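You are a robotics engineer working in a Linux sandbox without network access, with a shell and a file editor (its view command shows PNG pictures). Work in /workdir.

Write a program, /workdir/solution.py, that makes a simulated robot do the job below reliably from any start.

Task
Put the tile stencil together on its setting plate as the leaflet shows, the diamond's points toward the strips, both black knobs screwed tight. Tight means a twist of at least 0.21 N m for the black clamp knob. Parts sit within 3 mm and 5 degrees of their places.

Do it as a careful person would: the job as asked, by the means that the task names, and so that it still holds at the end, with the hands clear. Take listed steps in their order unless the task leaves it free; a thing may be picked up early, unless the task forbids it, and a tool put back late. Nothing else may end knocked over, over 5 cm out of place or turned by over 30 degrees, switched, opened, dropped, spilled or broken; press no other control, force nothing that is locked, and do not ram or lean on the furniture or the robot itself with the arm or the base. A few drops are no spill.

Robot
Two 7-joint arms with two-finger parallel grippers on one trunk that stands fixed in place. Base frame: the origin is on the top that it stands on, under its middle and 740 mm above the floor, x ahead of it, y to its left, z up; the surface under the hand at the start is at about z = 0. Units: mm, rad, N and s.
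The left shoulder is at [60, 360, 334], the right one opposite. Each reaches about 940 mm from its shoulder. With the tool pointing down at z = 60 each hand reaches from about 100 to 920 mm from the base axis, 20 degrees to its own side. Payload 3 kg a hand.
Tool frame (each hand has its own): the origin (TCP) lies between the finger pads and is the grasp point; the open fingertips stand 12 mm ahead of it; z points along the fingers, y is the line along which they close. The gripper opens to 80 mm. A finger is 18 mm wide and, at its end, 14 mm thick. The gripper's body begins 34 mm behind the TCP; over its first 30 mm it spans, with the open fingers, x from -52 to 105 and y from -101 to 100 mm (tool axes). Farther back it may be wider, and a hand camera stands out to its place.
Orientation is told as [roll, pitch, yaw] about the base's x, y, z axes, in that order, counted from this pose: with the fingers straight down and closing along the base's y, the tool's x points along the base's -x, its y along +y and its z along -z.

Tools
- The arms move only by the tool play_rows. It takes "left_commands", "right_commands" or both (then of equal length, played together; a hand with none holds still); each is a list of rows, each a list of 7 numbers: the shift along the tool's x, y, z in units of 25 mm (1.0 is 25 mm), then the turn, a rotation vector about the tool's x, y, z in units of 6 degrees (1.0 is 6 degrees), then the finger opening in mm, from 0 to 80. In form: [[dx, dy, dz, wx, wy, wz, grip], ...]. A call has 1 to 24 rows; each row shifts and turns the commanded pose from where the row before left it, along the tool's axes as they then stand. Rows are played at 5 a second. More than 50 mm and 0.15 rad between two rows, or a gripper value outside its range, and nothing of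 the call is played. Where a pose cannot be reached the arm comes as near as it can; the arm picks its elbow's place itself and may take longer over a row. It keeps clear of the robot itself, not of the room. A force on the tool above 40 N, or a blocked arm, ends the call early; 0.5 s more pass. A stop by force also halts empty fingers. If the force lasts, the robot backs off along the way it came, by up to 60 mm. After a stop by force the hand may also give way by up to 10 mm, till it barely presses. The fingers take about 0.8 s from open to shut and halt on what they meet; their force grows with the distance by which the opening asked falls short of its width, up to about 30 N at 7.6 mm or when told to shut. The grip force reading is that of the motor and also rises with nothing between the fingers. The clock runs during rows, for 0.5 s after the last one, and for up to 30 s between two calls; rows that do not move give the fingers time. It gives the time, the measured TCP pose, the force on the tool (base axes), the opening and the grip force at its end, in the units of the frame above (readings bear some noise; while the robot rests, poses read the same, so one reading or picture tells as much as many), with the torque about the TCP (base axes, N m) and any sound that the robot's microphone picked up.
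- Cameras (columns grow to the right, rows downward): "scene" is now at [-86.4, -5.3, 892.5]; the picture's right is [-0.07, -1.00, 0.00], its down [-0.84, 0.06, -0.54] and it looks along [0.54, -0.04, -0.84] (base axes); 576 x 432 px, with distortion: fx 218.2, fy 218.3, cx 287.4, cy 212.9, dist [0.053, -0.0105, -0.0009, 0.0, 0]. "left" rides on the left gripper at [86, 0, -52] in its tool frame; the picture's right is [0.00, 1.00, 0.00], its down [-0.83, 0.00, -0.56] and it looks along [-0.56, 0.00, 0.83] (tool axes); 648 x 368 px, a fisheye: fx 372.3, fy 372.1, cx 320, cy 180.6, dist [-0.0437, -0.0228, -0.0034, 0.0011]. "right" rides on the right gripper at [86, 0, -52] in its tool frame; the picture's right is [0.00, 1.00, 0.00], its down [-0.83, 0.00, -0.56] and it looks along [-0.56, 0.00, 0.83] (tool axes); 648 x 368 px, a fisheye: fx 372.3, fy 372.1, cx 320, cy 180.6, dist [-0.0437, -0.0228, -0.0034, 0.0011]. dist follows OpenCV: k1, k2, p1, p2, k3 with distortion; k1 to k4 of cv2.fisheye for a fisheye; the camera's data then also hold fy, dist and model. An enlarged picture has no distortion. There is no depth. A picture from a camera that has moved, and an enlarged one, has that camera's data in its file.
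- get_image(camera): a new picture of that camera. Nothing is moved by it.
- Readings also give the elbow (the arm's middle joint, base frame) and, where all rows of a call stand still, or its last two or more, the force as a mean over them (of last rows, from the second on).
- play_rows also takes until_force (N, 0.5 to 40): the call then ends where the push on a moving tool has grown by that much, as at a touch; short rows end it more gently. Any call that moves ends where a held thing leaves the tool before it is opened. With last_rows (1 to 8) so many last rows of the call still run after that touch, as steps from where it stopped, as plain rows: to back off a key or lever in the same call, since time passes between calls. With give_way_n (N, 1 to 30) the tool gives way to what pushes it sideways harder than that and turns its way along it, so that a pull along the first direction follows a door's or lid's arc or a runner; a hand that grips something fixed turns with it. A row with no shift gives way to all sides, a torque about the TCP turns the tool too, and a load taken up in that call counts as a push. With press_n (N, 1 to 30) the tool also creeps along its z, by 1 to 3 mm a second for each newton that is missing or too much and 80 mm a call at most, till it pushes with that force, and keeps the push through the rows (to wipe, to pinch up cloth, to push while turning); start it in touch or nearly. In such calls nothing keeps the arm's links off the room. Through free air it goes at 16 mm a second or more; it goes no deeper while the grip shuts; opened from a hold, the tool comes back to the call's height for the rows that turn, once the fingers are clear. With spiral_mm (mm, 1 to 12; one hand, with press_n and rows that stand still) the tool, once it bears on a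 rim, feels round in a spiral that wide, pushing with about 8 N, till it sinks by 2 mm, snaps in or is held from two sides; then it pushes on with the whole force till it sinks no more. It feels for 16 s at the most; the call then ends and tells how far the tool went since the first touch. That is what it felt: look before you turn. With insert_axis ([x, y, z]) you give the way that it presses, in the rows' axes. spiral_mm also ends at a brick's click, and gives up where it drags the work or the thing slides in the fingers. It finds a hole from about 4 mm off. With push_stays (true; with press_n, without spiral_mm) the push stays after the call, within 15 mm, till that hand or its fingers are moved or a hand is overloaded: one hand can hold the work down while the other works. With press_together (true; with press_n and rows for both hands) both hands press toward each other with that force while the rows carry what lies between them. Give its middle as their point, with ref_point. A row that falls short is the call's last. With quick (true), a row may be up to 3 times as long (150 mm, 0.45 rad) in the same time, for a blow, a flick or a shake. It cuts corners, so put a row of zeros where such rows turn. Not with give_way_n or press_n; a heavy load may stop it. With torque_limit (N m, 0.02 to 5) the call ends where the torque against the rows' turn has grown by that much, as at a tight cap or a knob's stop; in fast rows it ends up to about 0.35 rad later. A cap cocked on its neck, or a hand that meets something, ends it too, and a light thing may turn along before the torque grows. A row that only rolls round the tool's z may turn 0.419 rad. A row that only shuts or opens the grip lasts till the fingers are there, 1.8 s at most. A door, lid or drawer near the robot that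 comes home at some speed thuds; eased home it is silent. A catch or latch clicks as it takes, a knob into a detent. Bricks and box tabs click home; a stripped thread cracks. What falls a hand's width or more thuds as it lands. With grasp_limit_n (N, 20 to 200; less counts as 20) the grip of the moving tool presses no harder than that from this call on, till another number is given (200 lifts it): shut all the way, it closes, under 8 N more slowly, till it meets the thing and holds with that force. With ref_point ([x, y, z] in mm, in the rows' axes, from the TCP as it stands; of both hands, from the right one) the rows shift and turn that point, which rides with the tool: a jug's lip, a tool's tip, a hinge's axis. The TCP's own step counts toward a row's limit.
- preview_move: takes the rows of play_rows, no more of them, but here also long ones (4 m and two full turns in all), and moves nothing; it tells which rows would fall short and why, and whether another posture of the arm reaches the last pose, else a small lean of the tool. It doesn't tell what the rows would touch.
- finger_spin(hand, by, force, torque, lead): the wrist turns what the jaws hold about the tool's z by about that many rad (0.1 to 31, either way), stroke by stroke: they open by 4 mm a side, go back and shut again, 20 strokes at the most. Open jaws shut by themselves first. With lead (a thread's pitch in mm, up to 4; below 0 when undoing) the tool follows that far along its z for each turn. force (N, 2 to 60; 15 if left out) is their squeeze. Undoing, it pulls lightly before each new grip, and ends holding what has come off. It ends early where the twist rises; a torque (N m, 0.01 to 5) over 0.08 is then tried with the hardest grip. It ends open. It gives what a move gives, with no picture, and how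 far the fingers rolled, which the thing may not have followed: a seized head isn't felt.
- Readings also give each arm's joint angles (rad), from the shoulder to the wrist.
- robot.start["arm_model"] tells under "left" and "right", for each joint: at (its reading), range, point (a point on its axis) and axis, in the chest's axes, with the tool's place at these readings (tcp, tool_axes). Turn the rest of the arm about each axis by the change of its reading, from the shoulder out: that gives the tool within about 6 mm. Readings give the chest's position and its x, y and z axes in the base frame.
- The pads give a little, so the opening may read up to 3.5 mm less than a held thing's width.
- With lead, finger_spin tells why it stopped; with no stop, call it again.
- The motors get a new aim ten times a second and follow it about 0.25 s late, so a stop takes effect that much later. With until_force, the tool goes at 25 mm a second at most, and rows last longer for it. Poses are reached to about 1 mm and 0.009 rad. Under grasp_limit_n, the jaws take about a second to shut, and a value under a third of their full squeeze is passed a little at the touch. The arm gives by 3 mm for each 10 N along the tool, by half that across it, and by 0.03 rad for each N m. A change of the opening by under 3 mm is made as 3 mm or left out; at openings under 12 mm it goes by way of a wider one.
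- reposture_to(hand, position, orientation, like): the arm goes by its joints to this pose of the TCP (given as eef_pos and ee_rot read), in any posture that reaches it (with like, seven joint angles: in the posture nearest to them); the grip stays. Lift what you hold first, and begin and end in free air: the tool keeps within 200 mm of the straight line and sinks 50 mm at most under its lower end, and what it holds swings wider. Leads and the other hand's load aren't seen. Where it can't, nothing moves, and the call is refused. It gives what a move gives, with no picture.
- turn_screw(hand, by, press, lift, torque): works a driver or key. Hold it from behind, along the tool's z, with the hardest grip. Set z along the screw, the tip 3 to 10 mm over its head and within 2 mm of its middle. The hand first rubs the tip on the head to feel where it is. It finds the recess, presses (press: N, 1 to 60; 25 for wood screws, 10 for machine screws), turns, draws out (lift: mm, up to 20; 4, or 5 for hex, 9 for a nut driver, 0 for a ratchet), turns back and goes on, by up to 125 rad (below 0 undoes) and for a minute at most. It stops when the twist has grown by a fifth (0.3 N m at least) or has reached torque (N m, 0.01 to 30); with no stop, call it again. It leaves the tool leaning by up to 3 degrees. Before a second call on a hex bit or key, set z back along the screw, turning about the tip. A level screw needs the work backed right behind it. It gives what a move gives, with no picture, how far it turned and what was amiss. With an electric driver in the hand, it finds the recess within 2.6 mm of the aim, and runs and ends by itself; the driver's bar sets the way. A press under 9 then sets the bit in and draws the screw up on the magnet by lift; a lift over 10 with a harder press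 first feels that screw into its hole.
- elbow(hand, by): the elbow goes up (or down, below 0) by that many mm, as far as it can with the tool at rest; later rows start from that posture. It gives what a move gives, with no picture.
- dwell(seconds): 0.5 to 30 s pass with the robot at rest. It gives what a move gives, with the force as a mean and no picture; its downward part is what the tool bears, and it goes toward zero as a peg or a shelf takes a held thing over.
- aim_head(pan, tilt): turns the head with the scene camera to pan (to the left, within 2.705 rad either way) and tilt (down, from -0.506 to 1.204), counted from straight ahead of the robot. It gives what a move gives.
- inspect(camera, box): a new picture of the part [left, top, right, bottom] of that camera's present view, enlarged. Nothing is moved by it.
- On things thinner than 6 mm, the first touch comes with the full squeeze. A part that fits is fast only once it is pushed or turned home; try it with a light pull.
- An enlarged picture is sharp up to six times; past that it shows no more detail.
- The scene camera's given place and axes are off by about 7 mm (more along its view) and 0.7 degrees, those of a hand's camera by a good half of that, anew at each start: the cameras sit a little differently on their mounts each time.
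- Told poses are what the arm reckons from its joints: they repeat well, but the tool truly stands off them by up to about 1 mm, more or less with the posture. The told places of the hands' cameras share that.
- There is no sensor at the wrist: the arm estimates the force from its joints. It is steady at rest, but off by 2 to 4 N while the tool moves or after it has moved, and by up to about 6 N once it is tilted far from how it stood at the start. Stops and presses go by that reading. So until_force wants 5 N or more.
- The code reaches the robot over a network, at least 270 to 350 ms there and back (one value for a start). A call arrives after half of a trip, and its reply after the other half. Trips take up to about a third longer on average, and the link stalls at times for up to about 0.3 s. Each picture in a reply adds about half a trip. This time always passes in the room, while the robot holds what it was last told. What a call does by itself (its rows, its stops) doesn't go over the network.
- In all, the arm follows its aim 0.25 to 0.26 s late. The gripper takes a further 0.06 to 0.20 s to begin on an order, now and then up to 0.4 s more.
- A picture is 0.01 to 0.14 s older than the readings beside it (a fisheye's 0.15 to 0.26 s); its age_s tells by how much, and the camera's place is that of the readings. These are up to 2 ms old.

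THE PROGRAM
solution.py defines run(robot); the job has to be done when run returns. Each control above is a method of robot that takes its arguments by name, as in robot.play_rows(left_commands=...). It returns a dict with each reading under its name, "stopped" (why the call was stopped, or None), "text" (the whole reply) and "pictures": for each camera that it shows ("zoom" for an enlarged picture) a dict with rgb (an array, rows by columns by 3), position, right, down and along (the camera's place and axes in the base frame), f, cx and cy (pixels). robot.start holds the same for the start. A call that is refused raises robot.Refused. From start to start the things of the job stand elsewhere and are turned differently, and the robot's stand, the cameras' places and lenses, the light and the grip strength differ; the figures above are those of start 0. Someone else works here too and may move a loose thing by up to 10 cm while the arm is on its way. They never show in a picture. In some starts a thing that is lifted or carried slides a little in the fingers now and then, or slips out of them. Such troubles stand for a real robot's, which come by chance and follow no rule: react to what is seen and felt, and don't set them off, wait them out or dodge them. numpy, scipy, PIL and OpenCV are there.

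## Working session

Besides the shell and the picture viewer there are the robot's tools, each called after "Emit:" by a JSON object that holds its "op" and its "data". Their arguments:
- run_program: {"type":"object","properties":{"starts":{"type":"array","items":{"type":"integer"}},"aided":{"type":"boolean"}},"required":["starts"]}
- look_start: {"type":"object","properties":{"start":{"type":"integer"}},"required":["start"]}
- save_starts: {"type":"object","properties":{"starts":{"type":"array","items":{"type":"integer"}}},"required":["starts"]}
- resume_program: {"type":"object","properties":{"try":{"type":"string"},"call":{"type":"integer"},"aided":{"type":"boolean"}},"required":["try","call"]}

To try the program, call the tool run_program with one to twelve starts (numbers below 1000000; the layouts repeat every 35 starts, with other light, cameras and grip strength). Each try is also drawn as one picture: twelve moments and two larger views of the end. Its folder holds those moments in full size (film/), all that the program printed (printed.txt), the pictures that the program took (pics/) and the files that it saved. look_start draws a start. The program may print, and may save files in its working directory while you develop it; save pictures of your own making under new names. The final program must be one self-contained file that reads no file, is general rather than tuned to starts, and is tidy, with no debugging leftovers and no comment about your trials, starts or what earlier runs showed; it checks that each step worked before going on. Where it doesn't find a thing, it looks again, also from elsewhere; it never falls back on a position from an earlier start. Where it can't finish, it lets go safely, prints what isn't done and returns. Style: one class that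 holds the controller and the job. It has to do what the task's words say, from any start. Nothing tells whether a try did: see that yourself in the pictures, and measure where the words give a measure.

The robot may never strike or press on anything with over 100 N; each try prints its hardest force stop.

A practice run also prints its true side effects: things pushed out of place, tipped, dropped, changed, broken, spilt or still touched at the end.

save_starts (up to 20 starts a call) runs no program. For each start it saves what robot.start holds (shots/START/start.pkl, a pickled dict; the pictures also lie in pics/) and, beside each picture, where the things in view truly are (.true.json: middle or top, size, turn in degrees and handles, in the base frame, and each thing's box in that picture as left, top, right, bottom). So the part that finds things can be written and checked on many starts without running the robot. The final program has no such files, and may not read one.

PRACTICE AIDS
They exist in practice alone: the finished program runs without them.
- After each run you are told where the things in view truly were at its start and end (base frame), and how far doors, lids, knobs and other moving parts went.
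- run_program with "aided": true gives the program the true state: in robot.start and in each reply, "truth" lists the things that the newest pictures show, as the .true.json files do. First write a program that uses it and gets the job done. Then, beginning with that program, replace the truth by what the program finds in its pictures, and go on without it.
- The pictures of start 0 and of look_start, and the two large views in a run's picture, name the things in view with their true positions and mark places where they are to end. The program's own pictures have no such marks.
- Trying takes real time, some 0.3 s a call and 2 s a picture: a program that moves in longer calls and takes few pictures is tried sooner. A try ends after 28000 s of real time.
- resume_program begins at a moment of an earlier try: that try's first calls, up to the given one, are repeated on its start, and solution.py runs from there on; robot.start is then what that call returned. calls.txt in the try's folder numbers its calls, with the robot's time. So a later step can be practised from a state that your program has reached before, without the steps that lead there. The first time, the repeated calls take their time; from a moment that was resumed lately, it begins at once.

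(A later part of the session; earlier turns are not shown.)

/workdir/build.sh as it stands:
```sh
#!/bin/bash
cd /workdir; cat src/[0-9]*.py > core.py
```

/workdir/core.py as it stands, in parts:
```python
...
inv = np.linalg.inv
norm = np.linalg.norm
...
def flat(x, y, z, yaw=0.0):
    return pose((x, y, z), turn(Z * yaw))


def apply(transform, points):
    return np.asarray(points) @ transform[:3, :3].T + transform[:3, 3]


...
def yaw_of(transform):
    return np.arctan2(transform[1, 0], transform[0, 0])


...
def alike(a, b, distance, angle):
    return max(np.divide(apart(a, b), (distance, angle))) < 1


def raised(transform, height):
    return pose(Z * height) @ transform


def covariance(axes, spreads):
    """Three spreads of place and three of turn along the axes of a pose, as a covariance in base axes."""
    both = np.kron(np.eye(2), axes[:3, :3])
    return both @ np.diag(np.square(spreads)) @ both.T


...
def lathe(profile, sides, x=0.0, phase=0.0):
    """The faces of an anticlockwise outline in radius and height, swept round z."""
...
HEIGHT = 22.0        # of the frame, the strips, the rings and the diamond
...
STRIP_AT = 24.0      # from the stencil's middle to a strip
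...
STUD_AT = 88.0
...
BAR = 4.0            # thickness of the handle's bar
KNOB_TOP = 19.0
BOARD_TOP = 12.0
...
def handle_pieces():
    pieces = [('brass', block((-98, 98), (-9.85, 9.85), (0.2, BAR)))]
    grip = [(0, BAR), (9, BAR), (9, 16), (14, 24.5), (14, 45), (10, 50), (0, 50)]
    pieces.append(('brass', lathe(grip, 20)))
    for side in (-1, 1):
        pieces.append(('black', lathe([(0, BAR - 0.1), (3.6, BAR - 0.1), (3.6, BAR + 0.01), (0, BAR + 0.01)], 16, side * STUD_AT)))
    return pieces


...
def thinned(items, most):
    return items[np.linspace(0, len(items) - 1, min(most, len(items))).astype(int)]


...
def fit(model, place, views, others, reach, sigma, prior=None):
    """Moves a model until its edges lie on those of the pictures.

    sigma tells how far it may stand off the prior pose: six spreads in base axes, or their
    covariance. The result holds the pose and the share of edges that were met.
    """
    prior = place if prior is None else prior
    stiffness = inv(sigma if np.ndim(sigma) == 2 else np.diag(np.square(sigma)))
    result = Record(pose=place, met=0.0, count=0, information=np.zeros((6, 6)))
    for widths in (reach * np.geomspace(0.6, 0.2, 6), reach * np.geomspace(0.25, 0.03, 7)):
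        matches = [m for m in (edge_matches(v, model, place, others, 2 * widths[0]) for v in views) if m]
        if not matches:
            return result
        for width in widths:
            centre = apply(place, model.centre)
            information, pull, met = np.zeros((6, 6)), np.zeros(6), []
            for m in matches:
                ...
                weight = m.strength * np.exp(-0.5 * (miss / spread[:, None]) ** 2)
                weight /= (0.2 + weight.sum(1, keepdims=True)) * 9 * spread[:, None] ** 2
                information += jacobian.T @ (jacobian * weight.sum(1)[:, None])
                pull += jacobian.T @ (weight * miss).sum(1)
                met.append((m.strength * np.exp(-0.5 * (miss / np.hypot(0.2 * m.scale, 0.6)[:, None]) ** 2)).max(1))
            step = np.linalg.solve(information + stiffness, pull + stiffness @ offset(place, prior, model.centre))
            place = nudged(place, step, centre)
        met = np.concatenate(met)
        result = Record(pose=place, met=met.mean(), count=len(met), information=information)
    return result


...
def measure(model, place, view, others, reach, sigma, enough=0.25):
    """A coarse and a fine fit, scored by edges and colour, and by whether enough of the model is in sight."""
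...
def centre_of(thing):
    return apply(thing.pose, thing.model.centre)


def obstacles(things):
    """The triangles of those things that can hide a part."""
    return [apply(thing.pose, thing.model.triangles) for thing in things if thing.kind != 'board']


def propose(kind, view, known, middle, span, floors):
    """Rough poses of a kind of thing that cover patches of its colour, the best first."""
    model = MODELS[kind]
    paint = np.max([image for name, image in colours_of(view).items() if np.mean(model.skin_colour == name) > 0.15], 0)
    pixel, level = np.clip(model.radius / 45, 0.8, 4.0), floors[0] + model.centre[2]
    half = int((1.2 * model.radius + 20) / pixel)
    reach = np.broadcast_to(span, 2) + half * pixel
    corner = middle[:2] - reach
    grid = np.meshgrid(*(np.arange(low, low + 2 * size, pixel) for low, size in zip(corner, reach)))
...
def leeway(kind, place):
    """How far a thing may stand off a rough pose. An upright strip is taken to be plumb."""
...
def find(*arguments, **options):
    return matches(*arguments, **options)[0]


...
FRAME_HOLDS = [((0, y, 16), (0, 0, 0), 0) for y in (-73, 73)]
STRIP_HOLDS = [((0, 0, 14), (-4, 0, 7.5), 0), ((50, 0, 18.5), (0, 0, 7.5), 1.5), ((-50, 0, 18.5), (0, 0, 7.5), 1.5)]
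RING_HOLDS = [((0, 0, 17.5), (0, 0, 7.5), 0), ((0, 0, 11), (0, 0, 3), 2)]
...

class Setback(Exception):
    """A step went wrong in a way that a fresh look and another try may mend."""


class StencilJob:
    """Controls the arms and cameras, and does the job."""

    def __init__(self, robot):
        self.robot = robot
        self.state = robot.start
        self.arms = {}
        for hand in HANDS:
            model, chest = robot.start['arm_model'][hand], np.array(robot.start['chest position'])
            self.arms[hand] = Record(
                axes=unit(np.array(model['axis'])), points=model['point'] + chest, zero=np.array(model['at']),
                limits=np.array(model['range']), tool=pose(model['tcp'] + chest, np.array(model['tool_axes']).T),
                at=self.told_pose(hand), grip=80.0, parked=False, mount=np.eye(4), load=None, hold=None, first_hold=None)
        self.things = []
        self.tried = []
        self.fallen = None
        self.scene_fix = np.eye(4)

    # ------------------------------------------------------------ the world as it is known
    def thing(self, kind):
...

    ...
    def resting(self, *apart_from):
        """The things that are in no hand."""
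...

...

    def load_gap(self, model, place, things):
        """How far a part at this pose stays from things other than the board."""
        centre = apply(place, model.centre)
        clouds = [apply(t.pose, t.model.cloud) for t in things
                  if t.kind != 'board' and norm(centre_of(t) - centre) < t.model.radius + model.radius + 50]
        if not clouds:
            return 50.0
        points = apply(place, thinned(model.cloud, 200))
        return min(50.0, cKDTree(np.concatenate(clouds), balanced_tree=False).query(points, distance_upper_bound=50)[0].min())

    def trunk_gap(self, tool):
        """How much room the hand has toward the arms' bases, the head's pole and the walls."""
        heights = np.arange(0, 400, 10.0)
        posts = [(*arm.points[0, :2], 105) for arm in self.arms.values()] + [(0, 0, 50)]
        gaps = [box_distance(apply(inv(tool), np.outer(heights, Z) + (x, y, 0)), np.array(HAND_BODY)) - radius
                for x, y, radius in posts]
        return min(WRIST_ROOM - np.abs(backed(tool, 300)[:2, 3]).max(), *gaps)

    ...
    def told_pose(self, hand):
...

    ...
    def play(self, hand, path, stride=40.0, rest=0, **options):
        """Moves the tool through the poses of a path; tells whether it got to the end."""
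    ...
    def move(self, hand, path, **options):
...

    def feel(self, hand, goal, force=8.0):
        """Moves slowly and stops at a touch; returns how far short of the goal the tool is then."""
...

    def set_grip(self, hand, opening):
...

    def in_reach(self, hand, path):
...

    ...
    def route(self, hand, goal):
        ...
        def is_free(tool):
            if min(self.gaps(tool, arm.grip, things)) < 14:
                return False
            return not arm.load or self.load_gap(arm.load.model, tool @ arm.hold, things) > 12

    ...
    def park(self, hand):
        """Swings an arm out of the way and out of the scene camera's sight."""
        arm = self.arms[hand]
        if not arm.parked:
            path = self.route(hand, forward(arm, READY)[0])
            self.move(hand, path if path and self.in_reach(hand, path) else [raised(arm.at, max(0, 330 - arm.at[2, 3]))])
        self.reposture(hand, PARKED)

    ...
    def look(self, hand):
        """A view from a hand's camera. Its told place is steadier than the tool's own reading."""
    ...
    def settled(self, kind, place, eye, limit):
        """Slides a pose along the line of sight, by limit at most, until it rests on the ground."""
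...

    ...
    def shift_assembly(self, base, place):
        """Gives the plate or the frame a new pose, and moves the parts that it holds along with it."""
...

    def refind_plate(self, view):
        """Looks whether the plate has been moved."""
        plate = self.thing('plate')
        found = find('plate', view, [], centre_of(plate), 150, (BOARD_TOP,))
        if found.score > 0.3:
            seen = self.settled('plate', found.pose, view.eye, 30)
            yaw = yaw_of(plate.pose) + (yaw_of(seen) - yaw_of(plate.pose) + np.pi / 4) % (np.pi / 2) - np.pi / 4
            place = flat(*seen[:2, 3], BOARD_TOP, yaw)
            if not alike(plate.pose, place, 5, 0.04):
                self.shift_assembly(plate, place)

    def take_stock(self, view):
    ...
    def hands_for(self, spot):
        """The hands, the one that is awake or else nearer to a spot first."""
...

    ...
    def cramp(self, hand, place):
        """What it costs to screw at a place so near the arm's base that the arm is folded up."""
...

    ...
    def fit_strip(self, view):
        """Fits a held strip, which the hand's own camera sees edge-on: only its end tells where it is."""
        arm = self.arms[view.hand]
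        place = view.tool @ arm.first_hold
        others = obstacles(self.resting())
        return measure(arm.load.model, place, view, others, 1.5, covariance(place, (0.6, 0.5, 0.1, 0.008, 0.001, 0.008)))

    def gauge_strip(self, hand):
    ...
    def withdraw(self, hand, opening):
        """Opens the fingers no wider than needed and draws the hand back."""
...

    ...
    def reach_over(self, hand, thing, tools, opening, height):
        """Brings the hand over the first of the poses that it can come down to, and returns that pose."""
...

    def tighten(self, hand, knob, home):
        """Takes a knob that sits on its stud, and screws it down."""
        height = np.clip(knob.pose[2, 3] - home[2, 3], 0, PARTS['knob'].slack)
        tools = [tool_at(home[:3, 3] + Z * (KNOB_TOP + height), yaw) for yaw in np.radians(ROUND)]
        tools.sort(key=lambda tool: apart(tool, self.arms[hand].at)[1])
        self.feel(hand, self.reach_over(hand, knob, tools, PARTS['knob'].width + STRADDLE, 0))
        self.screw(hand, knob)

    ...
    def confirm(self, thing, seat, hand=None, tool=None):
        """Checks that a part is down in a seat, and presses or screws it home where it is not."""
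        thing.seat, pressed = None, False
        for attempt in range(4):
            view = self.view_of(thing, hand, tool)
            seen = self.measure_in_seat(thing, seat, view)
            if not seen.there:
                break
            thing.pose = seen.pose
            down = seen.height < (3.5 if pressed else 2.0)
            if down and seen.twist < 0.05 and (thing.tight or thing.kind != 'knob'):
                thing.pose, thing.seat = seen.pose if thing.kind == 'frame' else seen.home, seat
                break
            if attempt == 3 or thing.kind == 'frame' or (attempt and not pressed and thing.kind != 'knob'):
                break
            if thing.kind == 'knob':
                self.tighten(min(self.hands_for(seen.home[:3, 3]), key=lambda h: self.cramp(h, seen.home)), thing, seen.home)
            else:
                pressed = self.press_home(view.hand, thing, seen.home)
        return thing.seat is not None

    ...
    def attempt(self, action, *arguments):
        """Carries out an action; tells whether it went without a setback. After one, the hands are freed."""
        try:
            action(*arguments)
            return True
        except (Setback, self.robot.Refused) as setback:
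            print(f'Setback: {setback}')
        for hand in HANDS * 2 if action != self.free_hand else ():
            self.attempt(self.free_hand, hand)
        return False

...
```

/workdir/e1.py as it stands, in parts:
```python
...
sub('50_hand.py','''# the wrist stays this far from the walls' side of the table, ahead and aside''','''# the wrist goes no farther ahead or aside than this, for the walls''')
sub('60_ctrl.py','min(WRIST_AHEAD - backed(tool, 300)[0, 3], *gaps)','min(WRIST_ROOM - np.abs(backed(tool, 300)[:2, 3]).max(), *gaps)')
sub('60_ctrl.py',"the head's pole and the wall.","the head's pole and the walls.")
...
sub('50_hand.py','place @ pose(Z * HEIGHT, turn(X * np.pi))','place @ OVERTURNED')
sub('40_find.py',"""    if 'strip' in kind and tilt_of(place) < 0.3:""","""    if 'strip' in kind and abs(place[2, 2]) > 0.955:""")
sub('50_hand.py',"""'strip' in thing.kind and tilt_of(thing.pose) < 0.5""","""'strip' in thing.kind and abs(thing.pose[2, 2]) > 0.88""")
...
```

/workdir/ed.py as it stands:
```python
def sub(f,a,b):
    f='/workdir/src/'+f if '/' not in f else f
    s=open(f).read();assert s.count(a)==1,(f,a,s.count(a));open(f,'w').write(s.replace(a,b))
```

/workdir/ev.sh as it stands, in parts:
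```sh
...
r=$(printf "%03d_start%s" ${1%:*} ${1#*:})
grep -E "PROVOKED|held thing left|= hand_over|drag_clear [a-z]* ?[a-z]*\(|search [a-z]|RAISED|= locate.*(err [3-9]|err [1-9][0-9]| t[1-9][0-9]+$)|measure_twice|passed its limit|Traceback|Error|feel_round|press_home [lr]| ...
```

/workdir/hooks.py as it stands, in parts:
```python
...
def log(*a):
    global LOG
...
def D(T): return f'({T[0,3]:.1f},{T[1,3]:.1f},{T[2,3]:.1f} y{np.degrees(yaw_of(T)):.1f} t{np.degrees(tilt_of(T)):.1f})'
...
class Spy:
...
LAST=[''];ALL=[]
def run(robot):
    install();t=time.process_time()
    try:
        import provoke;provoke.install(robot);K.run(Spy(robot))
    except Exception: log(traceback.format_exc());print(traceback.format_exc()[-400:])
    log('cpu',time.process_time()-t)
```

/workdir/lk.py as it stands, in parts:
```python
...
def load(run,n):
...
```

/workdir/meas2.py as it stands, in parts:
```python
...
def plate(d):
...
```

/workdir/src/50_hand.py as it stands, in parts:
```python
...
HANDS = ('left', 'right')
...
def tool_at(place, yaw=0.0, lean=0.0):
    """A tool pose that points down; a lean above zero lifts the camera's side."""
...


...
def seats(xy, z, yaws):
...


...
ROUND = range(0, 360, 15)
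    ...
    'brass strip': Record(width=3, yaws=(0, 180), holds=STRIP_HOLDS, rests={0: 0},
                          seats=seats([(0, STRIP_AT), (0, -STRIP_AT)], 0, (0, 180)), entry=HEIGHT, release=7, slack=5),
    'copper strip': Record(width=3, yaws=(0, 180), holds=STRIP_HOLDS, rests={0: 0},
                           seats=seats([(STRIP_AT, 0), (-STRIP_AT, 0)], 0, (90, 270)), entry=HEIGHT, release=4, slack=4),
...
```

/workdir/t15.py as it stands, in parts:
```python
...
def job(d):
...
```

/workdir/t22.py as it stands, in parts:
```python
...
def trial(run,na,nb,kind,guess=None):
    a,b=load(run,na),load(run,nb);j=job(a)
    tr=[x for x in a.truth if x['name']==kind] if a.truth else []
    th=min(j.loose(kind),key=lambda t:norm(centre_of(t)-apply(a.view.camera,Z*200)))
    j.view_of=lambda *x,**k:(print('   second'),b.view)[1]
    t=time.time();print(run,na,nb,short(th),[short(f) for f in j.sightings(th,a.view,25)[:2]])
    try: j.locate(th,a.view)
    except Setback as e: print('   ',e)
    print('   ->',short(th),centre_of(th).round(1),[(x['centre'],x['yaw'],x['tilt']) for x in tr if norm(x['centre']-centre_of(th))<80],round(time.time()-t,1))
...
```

```bash
cd /workdir && python3 - <<'E'
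from ed import sub
sub('60_ctrl.py','''        plate = self.thing('plate')
        found = find('plate', view, [], centre_of(plate), 150, (BOARD_TOP,))
        if found.score > 0.3:
            seen = self.settled('plate', found.pose, view.eye, 30)
            yaw = yaw_of(plate.pose) + (yaw_of(seen) - yaw_of(plate.pose) + np.pi / 4) % (np.pi / 2) - np.pi / 4
            place = flat(*seen[:2, 3], BOARD_TOP, yaw)
            if not alike(plate.pose, place, 5, 0.04):
                self.shift_assembly(plate, place)
''','''        plate, fits = self.thing('plate'), []
        for rough in [plate.pose, *propose('plate', view, [], centre_of(plate), 200, (BOARD_TOP,))[:10]]:
            rough = rough @ flat(0, 0, 0, np.round(yaw_of(inv(rough) @ plate.pose) / (np.pi / 2)) * np.pi / 2)
            cover = [apply(rough @ inv(plate.pose), part) for part in obstacles(t for t in self.things if t.seat)]
            fits.append(measure(plate.model, rough, view, cover, 8, leeway('plate', rough)))
        found = max(fits, key=lambda found: found.score)
        place = flat(*self.settled('plate', found.pose, view.eye, 30)[:2, 3], BOARD_TOP, yaw_of(found.pose))
        if found.score > 0.3 and not alike(plate.pose, place, 5, 0.04):
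            self.shift_assembly(plate, place)
''')
E
./build.sh; export OMP_NUM_THREADS=1 OPENBLAS_NUM_THREADS=1; grep -A1 "mb.*False\|measure_base.*False" runs/022_start54/log.txt | grep -o "view[0-9]* call" | awk '{print $1}' | tr -d 'view' | head -16 | tr '\n' ' ' > /tmp/ns; cat /tmp/ns; cat > t23.py <<'E'
from t15 import *
from hooks import D
import core as K
m=K.measure;S=[]
def me(*a,**k):
    r=m(*a,**k);S.append(r);return r
K.measure=me
for n in map(int,open('/tmp/ns').read().split()):
    d=load('22:54',n);j=job(d);t=time.time();a=D(j.thing('plate').pose);S.clear()
    j.refind_plate(d.view);b=max(S,key=lambda r:r.score)
    print(n,a,'->',D(j.thing('plate').pose),[(x['centre'],x['yaw']) for x in d.truth if 'plate' in x['name']],len(S),f'{b.score:.2f} met {b.met:.2f} col {b.colour:.2f} sh {b.share:.2f}',D(b.pose),round(time.time()-t,1))
E
timeout 400 python3 t23.py
```

```text
70 90 92 94 96 144 146 148 160 162 164 166 170 172 174 176 70 (310.1,178.5,12.2 y-27.6 t0.0) -> (379.1,157.7,12.0 y-14.8 t0.0) [([379.0, 158.0, 19.0], -15.0)] 8 0.53 met 0.73 col 0.89 sh 0.18 (379.1,157.7,11.9 y-14.8 t0.1) 0.4
90 (304.4,169.2,12.0 y-27.3 t0.0) -> (378.4,158.3,12.0 y-14.8 t0.0) [([379.0, 158.0, 19.0], -15.0)] 11 0.50 met 0.58 col 0.68 sh 0.54 (378.8,158.1,11.9 y-14.8 t0.1) 0.5
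92 (304.4,169.2,12.0 y-27.3 t0.0) -> (378.3,158.5,12.0 y-14.8 t0.0) [([379.0, 158.0, 19.0], -15.0)] 11 0.49 met 0.58 col 0.68 sh 0.54 (378.7,158.3,11.7 y-14.8 t0.1) 0.5
94 (304.4,169.2,12.0 y-27.3 t0.0) -> (378.4,158.3,12.0 y-14.8 t0.0) [([379.0, 158.0, 19.0], -15.0)] 11 0.49 met 0.58 col 0.68 sh 0.53 (378.8,158.1,11.8 y-14.8 t0.1) 0.4
96 (304.4,169.2,12.0 y-27.3 t0.0) -> (378.3,158.2,12.0 y-14.8 t0.0) [([379.0, 158.0, 19.0], -15.0)] 11 0.49 met 0.57 col 0.69 sh 0.53 (378.9,157.9,11.8 y-14.8 t0.2) 0.4
144 (343.2,80.9,12.0 y-28.2 t0.0) -> (343.2,80.9,12.0 y-28.2 t0.0) [([379.0, 158.0, 19.0], -15.0)] 1 0.02 met 0.09 col 0.22 sh 0.39 (339.7,85.6,10.8 y-30.9 t0.2) 0.2
146 (343.2,80.9,12.0 y-28.2 t0.0) -> (343.2,80.9,12.0 y-28.2 t0.0) [([379.0, 158.0, 19.0], -15.0)] 1 0.03 met 0.09 col 0.23 sh 0.39 (339.4,85.7,11.6 y-30.8 t0.2) 0.2
148 (343.2,80.9,12.0 y-28.2 t0.0) -> (378.8,157.4,12.0 y-14.9 t0.0) [([379.0, 158.0, 19.0], -15.0)] 11 0.77 met 0.77 col 0.82 sh 0.42 (378.7,157.6,11.7 y-14.9 t0.0) 0.5
160 (362.1,223.0,12.0 y0.7 t0.0) -> (362.1,223.0,12.0 y0.7 t0.0) [([379.0, 158.0, 19.0], -15.0)] 1 0.03 met 0.10 col 0.27 sh 0.36 (368.9,223.7,11.7 y1.1 t0.2) 0.2
162 (362.1,223.0,12.0 y0.7 t0.0) -> (362.1,223.0,12.0 y0.7 t0.0) [([379.0, 158.0, 19.0], -15.0)] 1 0.04 met 0.10 col 0.28 sh 0.36 (366.0,222.9,15.6 y1.7 t0.3) 0.1
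164 (362.1,223.0,12.0 y0.7 t0.0) -> (268.1,187.3,12.0 y-14.8 t0.0) [([379.0, 158.0, 19.0], -15.0)] 6 0.35 met 0.66 col 0.48 sh 0.22 (268.1,186.9,11.3 y-14.8 t0.1) 0.3
166 (268.0,187.3,12.0 y-14.8 t0.0) -> (378.3,158.0,12.0 y-14.8 t0.0) [([379.0, 158.0, 19.0], -15.0)] 2 0.59 met 0.67 col 0.71 sh 0.42 (378.7,157.8,11.8 y-14.8 t0.1) 0.2
170 (268.0,187.3,12.0 y-14.8 t0.0) -> (353.5,342.8,12.0 y-10.0 t0.0) [([354.0, 342.0, 19.0], -10.0)] 3 0.57 met 0.68 col 0.67 sh 0.45 (353.8,342.9,11.8 y-10.0 t0.2) 0.2
172 (268.0,187.3,12.0 y-14.8 t0.0) -> (353.5,342.9,12.0 y-10.0 t0.0) [([354.0, 342.0, 19.0], -10.0)] 3 0.57 met 0.68 col 0.68 sh 0.45 (353.8,343.0,12.0 y-10.0 t0.2) 0.2
174 (268.0,187.3,12.0 y-14.8 t0.0) -> (353.3,342.7,12.0 y-10.0 t0.0) [([354.0, 342.0, 19.0], -10.0)] 3 0.57 met 0.68 col 0.68 sh 0.45 (353.6,342.8,11.9 y-10.0 t0.2) 0.2
176 (268.0,187.3,12.0 y-14.8 t0.0) -> (353.3,342.7,12.0 y-10.0 t0.0) [([354.0, 342.0, 19.0], -10.0)] 3 0.57 met 0.68 col 0.67 sh 0.45 (353.6,342.8,11.9 y-10.0 t0.2) 0.2
```

```bash
cd /workdir && python3 - <<'E'
from ed import sub
sub('60_ctrl.py','''        for rough in [plate.pose, *propose('plate', view, [], centre_of(plate), 200, (BOARD_TOP,))[:10]]:
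            rough = rough @ flat(0, 0, 0, np.round(yaw_of(inv(rough) @ plate.pose) / (np.pi / 2)) * np.pi / 2)
''','''        roughs = [propose(kind, view, [], centre_of(plate), 200, (BOARD_TOP,))[:10] for kind in ('plate', 'frame')]
        for rough in itertools.chain([plate.pose], *roughs):
            rough = rough @ flat(0, 0, 0, np.round(yaw_of(inv(rough) @ plate.pose) / (np.pi / 2)) * np.pi / 2)
''')
sub('60_ctrl.py',"if found.score > 0.3 and not alike(plate.pose, place, 5, 0.04):","if found.score > 0.4 and not alike(plate.pose, place, 5, 0.04):")
E
./build.sh; export OMP_NUM_THREADS=1 OPENBLAS_NUM_THREADS=1; timeout 400 python3 t23.py | cut -c1-140; ls runs/022_start54/pics | tail -12
```

```text
70 (310.1,178.5,12.2 y-27.6 t0.0) -> (379.1,157.7,12.0 y-14.8 t0.0) [([379.0, 158.0, 19.0], -15.0)] 17 0.53 met 0.73 col 0.89 sh 0.18 (379.1
90 (304.4,169.2,12.0 y-27.3 t0.0) -> (378.4,158.3,12.0 y-14.8 t0.0) [([379.0, 158.0, 19.0], -15.0)] 21 0.50 met 0.58 col 0.68 sh 0.54 (378.8
92 (304.4,169.2,12.0 y-27.3 t0.0) -> (378.3,158.5,12.0 y-14.8 t0.0) [([379.0, 158.0, 19.0], -15.0)] 21 0.49 met 0.58 col 0.68 sh 0.54 (378.7
94 (304.4,169.2,12.0 y-27.3 t0.0) -> (378.4,158.3,12.0 y-14.8 t0.0) [([379.0, 158.0, 19.0], -15.0)] 21 0.49 met 0.58 col 0.68 sh 0.53 (378.8
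96 (304.4,169.2,12.0 y-27.3 t0.0) -> (378.3,158.2,12.0 y-14.8 t0.0) [([379.0, 158.0, 19.0], -15.0)] 21 0.49 met 0.57 col 0.69 sh 0.53 (378.9
144 (343.2,80.9,12.0 y-28.2 t0.0) -> (378.2,157.8,12.0 y-14.9 t0.0) [([379.0, 158.0, 19.0], -15.0)] 11 0.56 met 0.82 col 0.54 sh 0.37 (378.1
146 (343.2,80.9,12.0 y-28.2 t0.0) -> (378.1,158.0,12.0 y-14.9 t0.0) [([379.0, 158.0, 19.0], -15.0)] 11 0.57 met 0.83 col 0.54 sh 0.38 (378.0
148 (343.2,80.9,12.0 y-28.2 t0.0) -> (378.8,157.4,12.0 y-14.9 t0.0) [([379.0, 158.0, 19.0], -15.0)] 21 0.77 met 0.77 col 0.82 sh 0.42 (378.7
160 (362.1,223.0,12.0 y0.7 t0.0) -> (378.8,157.8,12.0 y-14.8 t0.0) [([379.0, 158.0, 19.0], -15.0)] 11 0.56 met 0.71 col 0.64 sh 0.35 (379.1,
162 (362.1,223.0,12.0 y0.7 t0.0) -> (378.6,158.2,12.0 y-14.8 t0.0) [([379.0, 158.0, 19.0], -15.0)] 11 0.55 met 0.70 col 0.62 sh 0.35 (379.0,
164 (362.1,223.0,12.0 y0.7 t0.0) -> (378.6,158.0,12.0 y-14.8 t0.0) [([379.0, 158.0, 19.0], -15.0)] 16 0.55 met 0.69 col 0.63 sh 0.36 (378.8,
166 (268.0,187.3,12.0 y-14.8 t0.0) -> (378.3,158.0,12.0 y-14.8 t0.0) [([379.0, 158.0, 19.0], -15.0)] 12 0.59 met 0.67 col 0.71 sh 0.42 (378.
170 (268.0,187.3,12.0 y-14.8 t0.0) -> (353.5,342.8,12.0 y-10.0 t0.0) [([354.0, 342.0, 19.0], -10.0)] 13 0.57 met 0.68 col 0.67 sh 0.45 (353.
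172 (268.0,187.3,12.0 y-14.8 t0.0) -> (353.5,342.9,12.0 y-10.0 t0.0) [([354.0, 342.0, 19.0], -10.0)] 13 0.57 met 0.68 col 0.68 sh 0.45 (353.
174 (268.0,187.3,12.0 y-14.8 t0.0) -> (353.3,342.7,12.0 y-10.0 t0.0) [([354.0, 342.0, 19.0], -10.0)] 13 0.57 met 0.68 col 0.68 sh 0.45 (353.
176 (268.0,187.3,12.0 y-14.8 t0.0) -> (353.3,342.7,12.0 y-10.0 t0.0) [([354.0, 342.0, 19.0], -10.0)] 13 0.57 met 0.68 col 0.67 sh 0.45 (353.
976_right.json
976_right.png
982_right.json
982_right.png
985_right.json
985_right.png
992_right.json
992_right.png
997_right.json
997_right.png
999_right.json
999_right.png
```

```bash
cd /workdir && cat build.sh; cat src/10_geom.py; grep -n -A12 "for tool in most_varied" src/60_ctrl.py; awk 'length>120{print FILENAME":"FNR": "length}' src/*.py; python3 - <<'E'
import ast,re,collections
s=open('core.py').read();t=ast.parse(s)
names=collections.Counter(re.findall(r'[A-Za-z_]\w*',s))
for n in ast.walk(t):
    if isinstance(n,ast.FunctionDef):
        if names[n.name]<2: print('unused func',n.name)
        st={x.id for x in ast.walk(n) if isinstance(x,ast.Name) and isinstance(x.ctx,ast.Store)}|{a.arg for a in n.args.args}
        ld={x.id for x in ast.walk(n) if isinstance(x,ast.Name) and isinstance(x.ctx,ast.Load)}
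        if st-ld-{'_'}: print(n.name,'unused',st-ld-{'_'})
for n in t.body:
    if isinstance(n,ast.Assign):
        for x in ast.walk(n.targets[0]):
            if isinstance(x,ast.Name) and names[x.id]<2: print('unused const',x.id)
    if isinstance(n,(ast.Import,ast.ImportFrom)):
        for a in n.names:
            if names[a.asname or a.name]<2: print('unused import',a.name)
kw={k.arg for n in ast.walk(t) if isinstance(n,ast.Call) and getattr(n.func,'id','')=='Record' for k in n.keywords}
at={n.attr for n in ast.walk(t) if isinstance(n,ast.Attribute) and isinstance(n.ctx,ast.Load)}
print('unread fields',kw-at)
print(len(s.splitlines()),'lines')
E
```

```text
#!/bin/bash
cd /workdir; cat src/[0-9]*.py > core.py
"""Assembles the tile stencil on its setting plate.

Parts are found by colour and shape, and measured by fitting the edges of their
models to the pictures. Lengths are in mm, angles in rad, poses are 4 x 4 matrices.
"""
import heapq
import itertools
from types import SimpleNamespace as Record

import cv2
import numpy as np
from scipy.optimize import least_squares
from scipy.spatial import cKDTree
from scipy.spatial.transform import Rotation

# ---------------------------------------------------------------- poses

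X, Y, Z = np.eye(3)
TOOL_DOWN = np.diag([-1.0, 1.0, -1.0])
inv = np.linalg.inv
norm = np.linalg.norm


def turn(vector):
    return cv2.Rodrigues(np.asarray(vector, float))[0]


def turn_of(rotation):
    return Rotation.from_matrix(rotation[:3, :3]).as_rotvec()


def pose(place=(0, 0, 0), rotation=None):
    result = np.eye(4)
    result[:3, 3] = place
    if rotation is not None:
        result[:3, :3] = rotation
    return result


def flat(x, y, z, yaw=0.0):
    return pose((x, y, z), turn(Z * yaw))


def apply(transform, points):
    return np.asarray(points) @ transform[:3, :3].T + transform[:3, 3]


def unit(vectors):
    return vectors / np.maximum(norm(vectors, axis=-1, keepdims=True), 1e-9)


def yaw_of(transform):
    return np.arctan2(transform[1, 0], transform[0, 0])


def tilt_of(transform):
    return np.arccos(np.clip(transform[2, 2], -1, 1))


def nudged(transform, step, centre):
    """Shifts a pose by step[:3] and turns it by step[3:] about a centre, in base axes."""
    rotation = turn(step[3:])
    return pose(centre + step[:3] - rotation @ centre, rotation) @ transform


def offset(a, b, point):
    """The shift of a point of the body, and the body's turn, from pose a to pose b."""
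    return np.r_[apply(b, point) - apply(a, point), turn_of(b @ inv(a))]


def apart(a, b):
    """The distance and the angle between two poses."""
    change = inv(a) @ b
    return norm(change[:3, 3]), norm(turn_of(change))


def alike(a, b, distance, angle):
    return max(np.divide(apart(a, b), (distance, angle))) < 1


def raised(transform, height):
    return pose(Z * height) @ transform


def covariance(axes, spreads):
    """Three spreads of place and three of turn along the axes of a pose, as a covariance in base axes."""
    both = np.kron(np.eye(2), axes[:3, :3])
    return both @ np.diag(np.square(spreads)) @ both.T


def blend(a, b, share):
    rotation = a[:3, :3] @ turn(turn_of(inv(a) @ b) * share)
    return pose(a[:3, 3] + share * (b[:3, 3] - a[:3, 3]), rotation)


# ---------------------------------------------------------------- shapes

def prism(outline, low, high, place=np.eye(4)):
    """The faces of an outline drawn out along z."""
    outline = np.array(outline, float)
    if cv2.contourArea(outline.astype(np.float32), True) < 0:
        outline = outline[::-1]
    bottom, top = (np.c_[outline, np.full(len(outline), z)] for z in (low, high))
    sides = [np.array([bottom[i - 1], bottom[i], top[i], top[i - 1]]) for i in range(len(outline))]
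    return [apply(place, face) for face in [bottom[::-1], top] + sides]


def block(xs, ys, zs):
    return prism([(xs[0], ys[0]), (xs[1], ys[0]), (xs[1], ys[1]), (xs[0], ys[1])], *zs)


def wall(outline, near, far, yaw=0.0):
    """An upright outline in x and z that fills y from near to far, then turned about z."""
    return prism(outline, -far, -near, flat(0, 0, 0, yaw) @ pose(rotation=turn(X * np.pi / 2)))


def lathe(profile, sides, x=0.0, phase=0.0):
    """The faces of an anticlockwise outline in radius and height, swept round z."""
    angles = phase + np.arange(sides) * 2 * np.pi / sides
    rims = [np.c_[x + r * np.cos(angles), r * np.sin(angles), np.full(sides, z)] for r, z in profile]
    faces = []
    for k, i in itertools.product(range(len(rims)), range(sides)):
        faces.append(np.array([rims[k - 1][i - 1], rims[k - 1][i], rims[k][i], rims[k][i - 1]]))
    return faces


def triangles_of(face, normal):
    """Cuts a flat polygon into triangles by clipping its ears."""
    corners, result = list(face), []
    while len(corners) > 3:
        for i in range(len(corners)):
            ear = np.array([corners[i - 2], corners[i - 1], corners[i]])
            inward = np.cross(normal, np.roll(ear, -1, 0) - ear)
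            depth = np.array(corners) @ inward.T - (inward * ear).sum(1)
            covered = (depth > -1e-6).all(1) & ((np.abs(depth) < 1e-6).sum(1) < 2)
            if inward[0] @ (ear[2] - ear[0]) > 1e-6 and not covered.any():
                break
        result.append(ear)
        del corners[i - 1]
    return result + [np.array(corners)]


def mesh(*pieces, spacing=2.0, least=1):
    """Triangles, edge samples and surface samples of (colour, faces) pieces."""
    triangles, colours, edges = [], [], []
    for colour, faces in pieces:
        sides = {}
        for face in faces:
            face = face[norm(face - np.roll(face, 1, 0), axis=1) > 1e-6]
            if len(face) < 3:
                continue
            normal = unit(np.cross(face, np.roll(face, -1, 0)).sum(0))
            cut = triangles_of(face, normal)
            triangles += cut
            colours += [colour] * len(cut)
            for a, b in zip(face, np.roll(face, -1, 0)):
                sides.setdefault(tuple(sorted((tuple(a.round(3)), tuple(b.round(3))))), []).append(normal)
        for ends, normals in sides.items():
            a, b = np.array(ends)
            bend = normals[0] @ normals[-1]
            if bend < 0.9999:
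                count = max(least, round(norm(b - a) / spacing))
                edges += [np.r_[a + (b - a) * (i + 0.5) / count, unit(b - a), normals[0], normals[-1], bend < 0.8]
                          for i in range(count)]
    triangles, edges = np.array(triangles), np.array(edges)
    across = np.cross(triangles[:, 1] - triangles[:, 0], triangles[:, 2] - triangles[:, 0])
    area = np.cumsum(norm(across, axis=1)) / 2
    count = int(area[-1] / (1.5 * spacing) ** 2)
    owner = np.searchsorted(area, (np.arange(count) + 0.5) * area[-1] / count)
    u, v = np.sqrt(np.arange(count) * 0.7548777 % 1), np.arange(count) * 0.5698403 % 1
    skin = np.einsum('nk,nkd->nd', np.c_[1 - u, u * (1 - v), u * v], triangles[owner])
    corners = np.unique(triangles.reshape(-1, 3).round(3), axis=0)
    centre = (corners.min(0) + corners.max(0)) / 2
    return Record(triangles=triangles, colours=np.array(colours), edge=edges[:, :3], tangent=edges[:, 3:6],
                  flanks=edges[:, 6:12].reshape(-1, 2, 3), sharp=edges[:, 12] > 0, skin=skin,
                  skin_normal=unit(across)[owner], skin_colour=np.array(colours)[owner],
                  cloud=np.r_[skin, edges[:, :3]], corners=corners, centre=centre,
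                  radius=norm(corners - centre, axis=1).max())
288:        for tool in most_varied(tools, 7) + tools:
289-            if len(sights) < 7 and self.travel(hand, tool):
290-                view = self.look(hand)
291-                found = find('plate', view, [], centre_of(plate), 130, floors=(BOARD_TOP,))
292-                if found.score > 0.4:
293-                    seen = fit(plate.model, found.pose, [view], [], 1.5, (8, 8, 8, 0.03, 0.03, 0.03)).pose
294-                    quarters = np.round((yaw_of(plate.pose) - yaw_of(seen)) / (np.pi / 2))
295-                    sights.append((view.tool @ CAMERA, inv(view.camera) @ seen @ flat(0, 0, 0, quarters * np.pi / 2)))
296-        if len(sights) < 4:
297-            raise Setback(f'the {hand} camera did not see the setting plate')
298-
299-        def misses(unknowns):
300-            mount, place = pose(unknowns[:3], turn(unknowns[3:6])), flat(*unknowns[6:8], BOARD_TOP, unknowns[8])
src/20_models.py:55: 131
src/50_hand.py:161: 121
src/60_ctrl.py:19: 121
src/60_ctrl.py:89: 126
src/60_ctrl.py:204: 121
src/80_job.py:85: 121
src/80_job.py:320: 125
unused func __init__
load_gap unused {'self'}
unread fields {'information'}
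1817 lines
```

```bash
cd /workdir && grep -n "\.colours\b\|information" dv.py lk.py hooks.py | head -5; python3 - <<'E'
from ed import sub
import re,glob
sub('10_geom.py',"return Record(triangles=triangles, colours=np.array(colours), edge","return Record(triangles=triangles, edge")
sub('30_vision.py',"Record(pose=place, met=0.0, count=0, information=np.zeros((6, 6)))","Record(pose=place, met=0.0, count=0)")
sub('30_vision.py',"count=len(met), information=information)","count=len(met))")
sub('20_models.py','''    for side in (-1, 1):
        pieces.append(('black', lathe([(0, BAR - 0.1), (3.6, BAR - 0.1), (3.6, BAR + 0.01), (0, BAR + 0.01)], 16, side * STUD_AT)))
    return pieces
''','''    hole = [(0, BAR - 0.1), (3.6, BAR - 0.1), (3.6, BAR + 0.01), (0, BAR + 0.01)]
    return pieces + [('black', lathe(hole, 16, x)) for x in (-STUD_AT, STUD_AT)]
''')
sub('50_hand.py','''STRIP_HOLDS = [((0, 0, 14), (-4, 0, 7.5), 0), ((50, 0, 18.5), (0, 0, 7.5), 1.5), ((-50, 0, 18.5), (0, 0, 7.5), 1.5)]''','''STRIP_HOLDS = [((0, 0, 14), (-4, 0, 7.5), 0)] + [((x, 0, 18.5), (0, 0, 7.5), 1.5) for x in (50, -50)]''')
sub('60_ctrl.py','''class Setback(Exception):
    """A step went wrong in a way that a fresh look and another try may mend."""


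class StencilJob:
    """Controls the arms and cameras, and does the job."""
''','''class StencilJob:
    """Controls the arms and cameras, and does the job.

    A step that goes wrong raises a RuntimeError; the hands are then freed, and it is tried again after a fresh look.
    """
''')
sub('60_ctrl.py','''                at=self.told_pose(hand), grip=80.0, parked=False, mount=np.eye(4), load=None, hold=None, first_hold=None)
        self.things = []
        self.tried = []
        self.fallen = None
        self.scene_fix = np.eye(4)
''','''                at=self.told_pose(hand), grip=80.0, parked=False,    # as last commanded
                mount=np.eye(4),                                     # corrects the told pose of the hand's camera
                load=None, hold=None, first_hold=None)               # the held part and its pose in the tool's axes
        self.things = []             # all that is known to be on the table
        self.tried = []              # the grasps so far, so that the next try differs
        self.fallen = None           # a part that has just left the fingers
        self.scene_fix = np.eye(4)   # corrects the told pose of the scene camera
''')
s=open('src/60_ctrl.py').read()
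a=s.index("    def load_gap(");b=s.index("    def trunk_gap(")
s=s[:a]+s[b:]
open('src/60_ctrl.py','w').write(s)
sub('40_find.py','''def propose(''','''def load_gap(model, place, things):
    """How far a part at this pose stays from things other than the board."""
    centre = apply(place, model.centre)
    clouds = [apply(t.pose, t.model.cloud) for t in things
              if t.kind != 'board' and norm(centre_of(t) - centre) < t.model.radius + model.radius + 50]
    if not clouds:
        return 50.0
    tree = cKDTree(np.concatenate(clouds), balanced_tree=False)
    return min(50.0, tree.query(apply(place, thinned(model.cloud, 200)), distance_upper_bound=50)[0].min())


def propose(''')
sub('60_ctrl.py','''            self.move(hand, path if path and self.in_reach(hand, path) else [raised(arm.at, max(0, 330 - arm.at[2, 3]))])
''','''            if path is None or not self.in_reach(hand, path):
                path = [raised(arm.at, max(0, 330 - arm.at[2, 3]))]
            self.move(hand, path)
''')
sub('80_job.py','''        others = obstacles(self.resting())
        return measure(arm.load.model, place, view, others, 1.5, covariance(place, (0.6, 0.5, 0.1, 0.008, 0.001, 0.008)))
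''','''        sigma = covariance(place, (0.6, 0.5, 0.1, 0.008, 0.001, 0.008))
        return measure(arm.load.model, place, view, obstacles(self.resting()), 1.5, sigma)
''')
sub('80_job.py','''                self.tighten(min(self.hands_for(seen.home[:3, 3]), key=lambda h: self.cramp(h, seen.home)), thing, seen.home)
''','''                self.tighten(thing, seen.home)
''')
sub('80_job.py','''    def tighten(self, hand, knob, home):
        """Takes a knob that sits on its stud, and screws it down."""
''','''    def tighten(self, knob, home):
        """Takes a knob that sits on its stud, and screws it down."""
        hand = min(self.hands_for(home[:3, 3]), key=lambda hand: self.cramp(hand, home))
''')
sub('80_job.py',"except (Setback, self.robot.Refused) as setback:","except (RuntimeError, ValueError, self.robot.Refused) as setback:")
for f in glob.glob('src/*.py'):
    s=open(f).read();s=s.replace('raise Setback(','raise RuntimeError(').replace('self.load_gap(','load_gap(');open(f,'w').write(s)
E
sed -i 's/except Setback/except RuntimeError/' t22.py; sed -i 's/RAISED Setback/RAISED (Setback|RuntimeError)/; s/tighten \[lr\]/tighten knob/; s/Traceback|Error/Traceback|ValueError/' ev.sh; ./build.sh; grep -n Setback core.py; awk 'length>120{print FILENAME":"FNR": "$0}' src/*.py; python3 -c "import core"
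```

```text
1785:            print(f'Setback: {setback}')
src/50_hand.py:161:                            seats=seats([(STRIP_AT, 0), (-STRIP_AT, 0)], 0, (90, 270)), entry=HEIGHT, release=4, slack=4),
```

```bash
cd /workdir && python3 - <<'E'
from ed import sub
sub('50_hand.py','''seats=seats([(STRIP_AT, 0), (-STRIP_AT, 0)], 0, (90, 270)), entry=HEIGHT, release=4, slack=4),''','''seats=seats([(STRIP_AT, 0), (-STRIP_AT, 0)], 0, (90, 270)),
                           entry=HEIGHT, release=4, slack=4),''')
sub('50_hand.py','''seats=seats([(0, STRIP_AT), (0, -STRIP_AT)], 0, (0, 180)), entry=HEIGHT, release=7, slack=5),''','''seats=seats([(0, STRIP_AT), (0, -STRIP_AT)], 0, (0, 180)),
                          entry=HEIGHT, release=7, slack=5),''')
s=open('hooks.py').read()
s=s.replace("K.run(Spy(robot))\n","K.run(Spy(robot))\n        if provoke.CONF.get('gauge'): gauge(JOB[0])\n")
s=s.replace("def run(robot):","""def gauge(j):
    for knob in [t for t in j.things if t.kind=='knob' and t.seat]:
        home=knob.pose;hand=min(HANDS,key=lambda h:j.cramp(h,home));arm=j.arms[hand]
        j.feel(hand,j.reach_over(hand,knob,[tool_at(home[:3,3]+Z*KNOB_TOP,y) for y in np.radians(sorted(ROUND,key=lambda a:min(a,360-a)))],45.,0))
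        j.set_grip(hand,0.);out=[];m0=j.state[hand+'_moment'][2]
        for i in range(22):
            j.robot.get_image(camera=hand);x=min((x for x in j.robot.truth if 'knob' in x['name']),key=lambda x:norm(x['centre']-home[:3,3]))
            m=j.state[hand+'_moment'][2]-m0;out.append(f"{m:.2f}@{x['yaw']:.0f}")
            if abs(m)>.7: break
            j.play(hand,[arm.at@flat(0,0,0,.012)],rest=3)
        log('## GAUGE',*out);j.withdraw(hand,45.)
    for h in HANDS: j.park(h)
def run(robot):""")
open('hooks.py','w').write(s)
E
./build.sh; echo '{"gauge":true,"plate":["frame"]}' > prov.json
```

```text
(no output)
```

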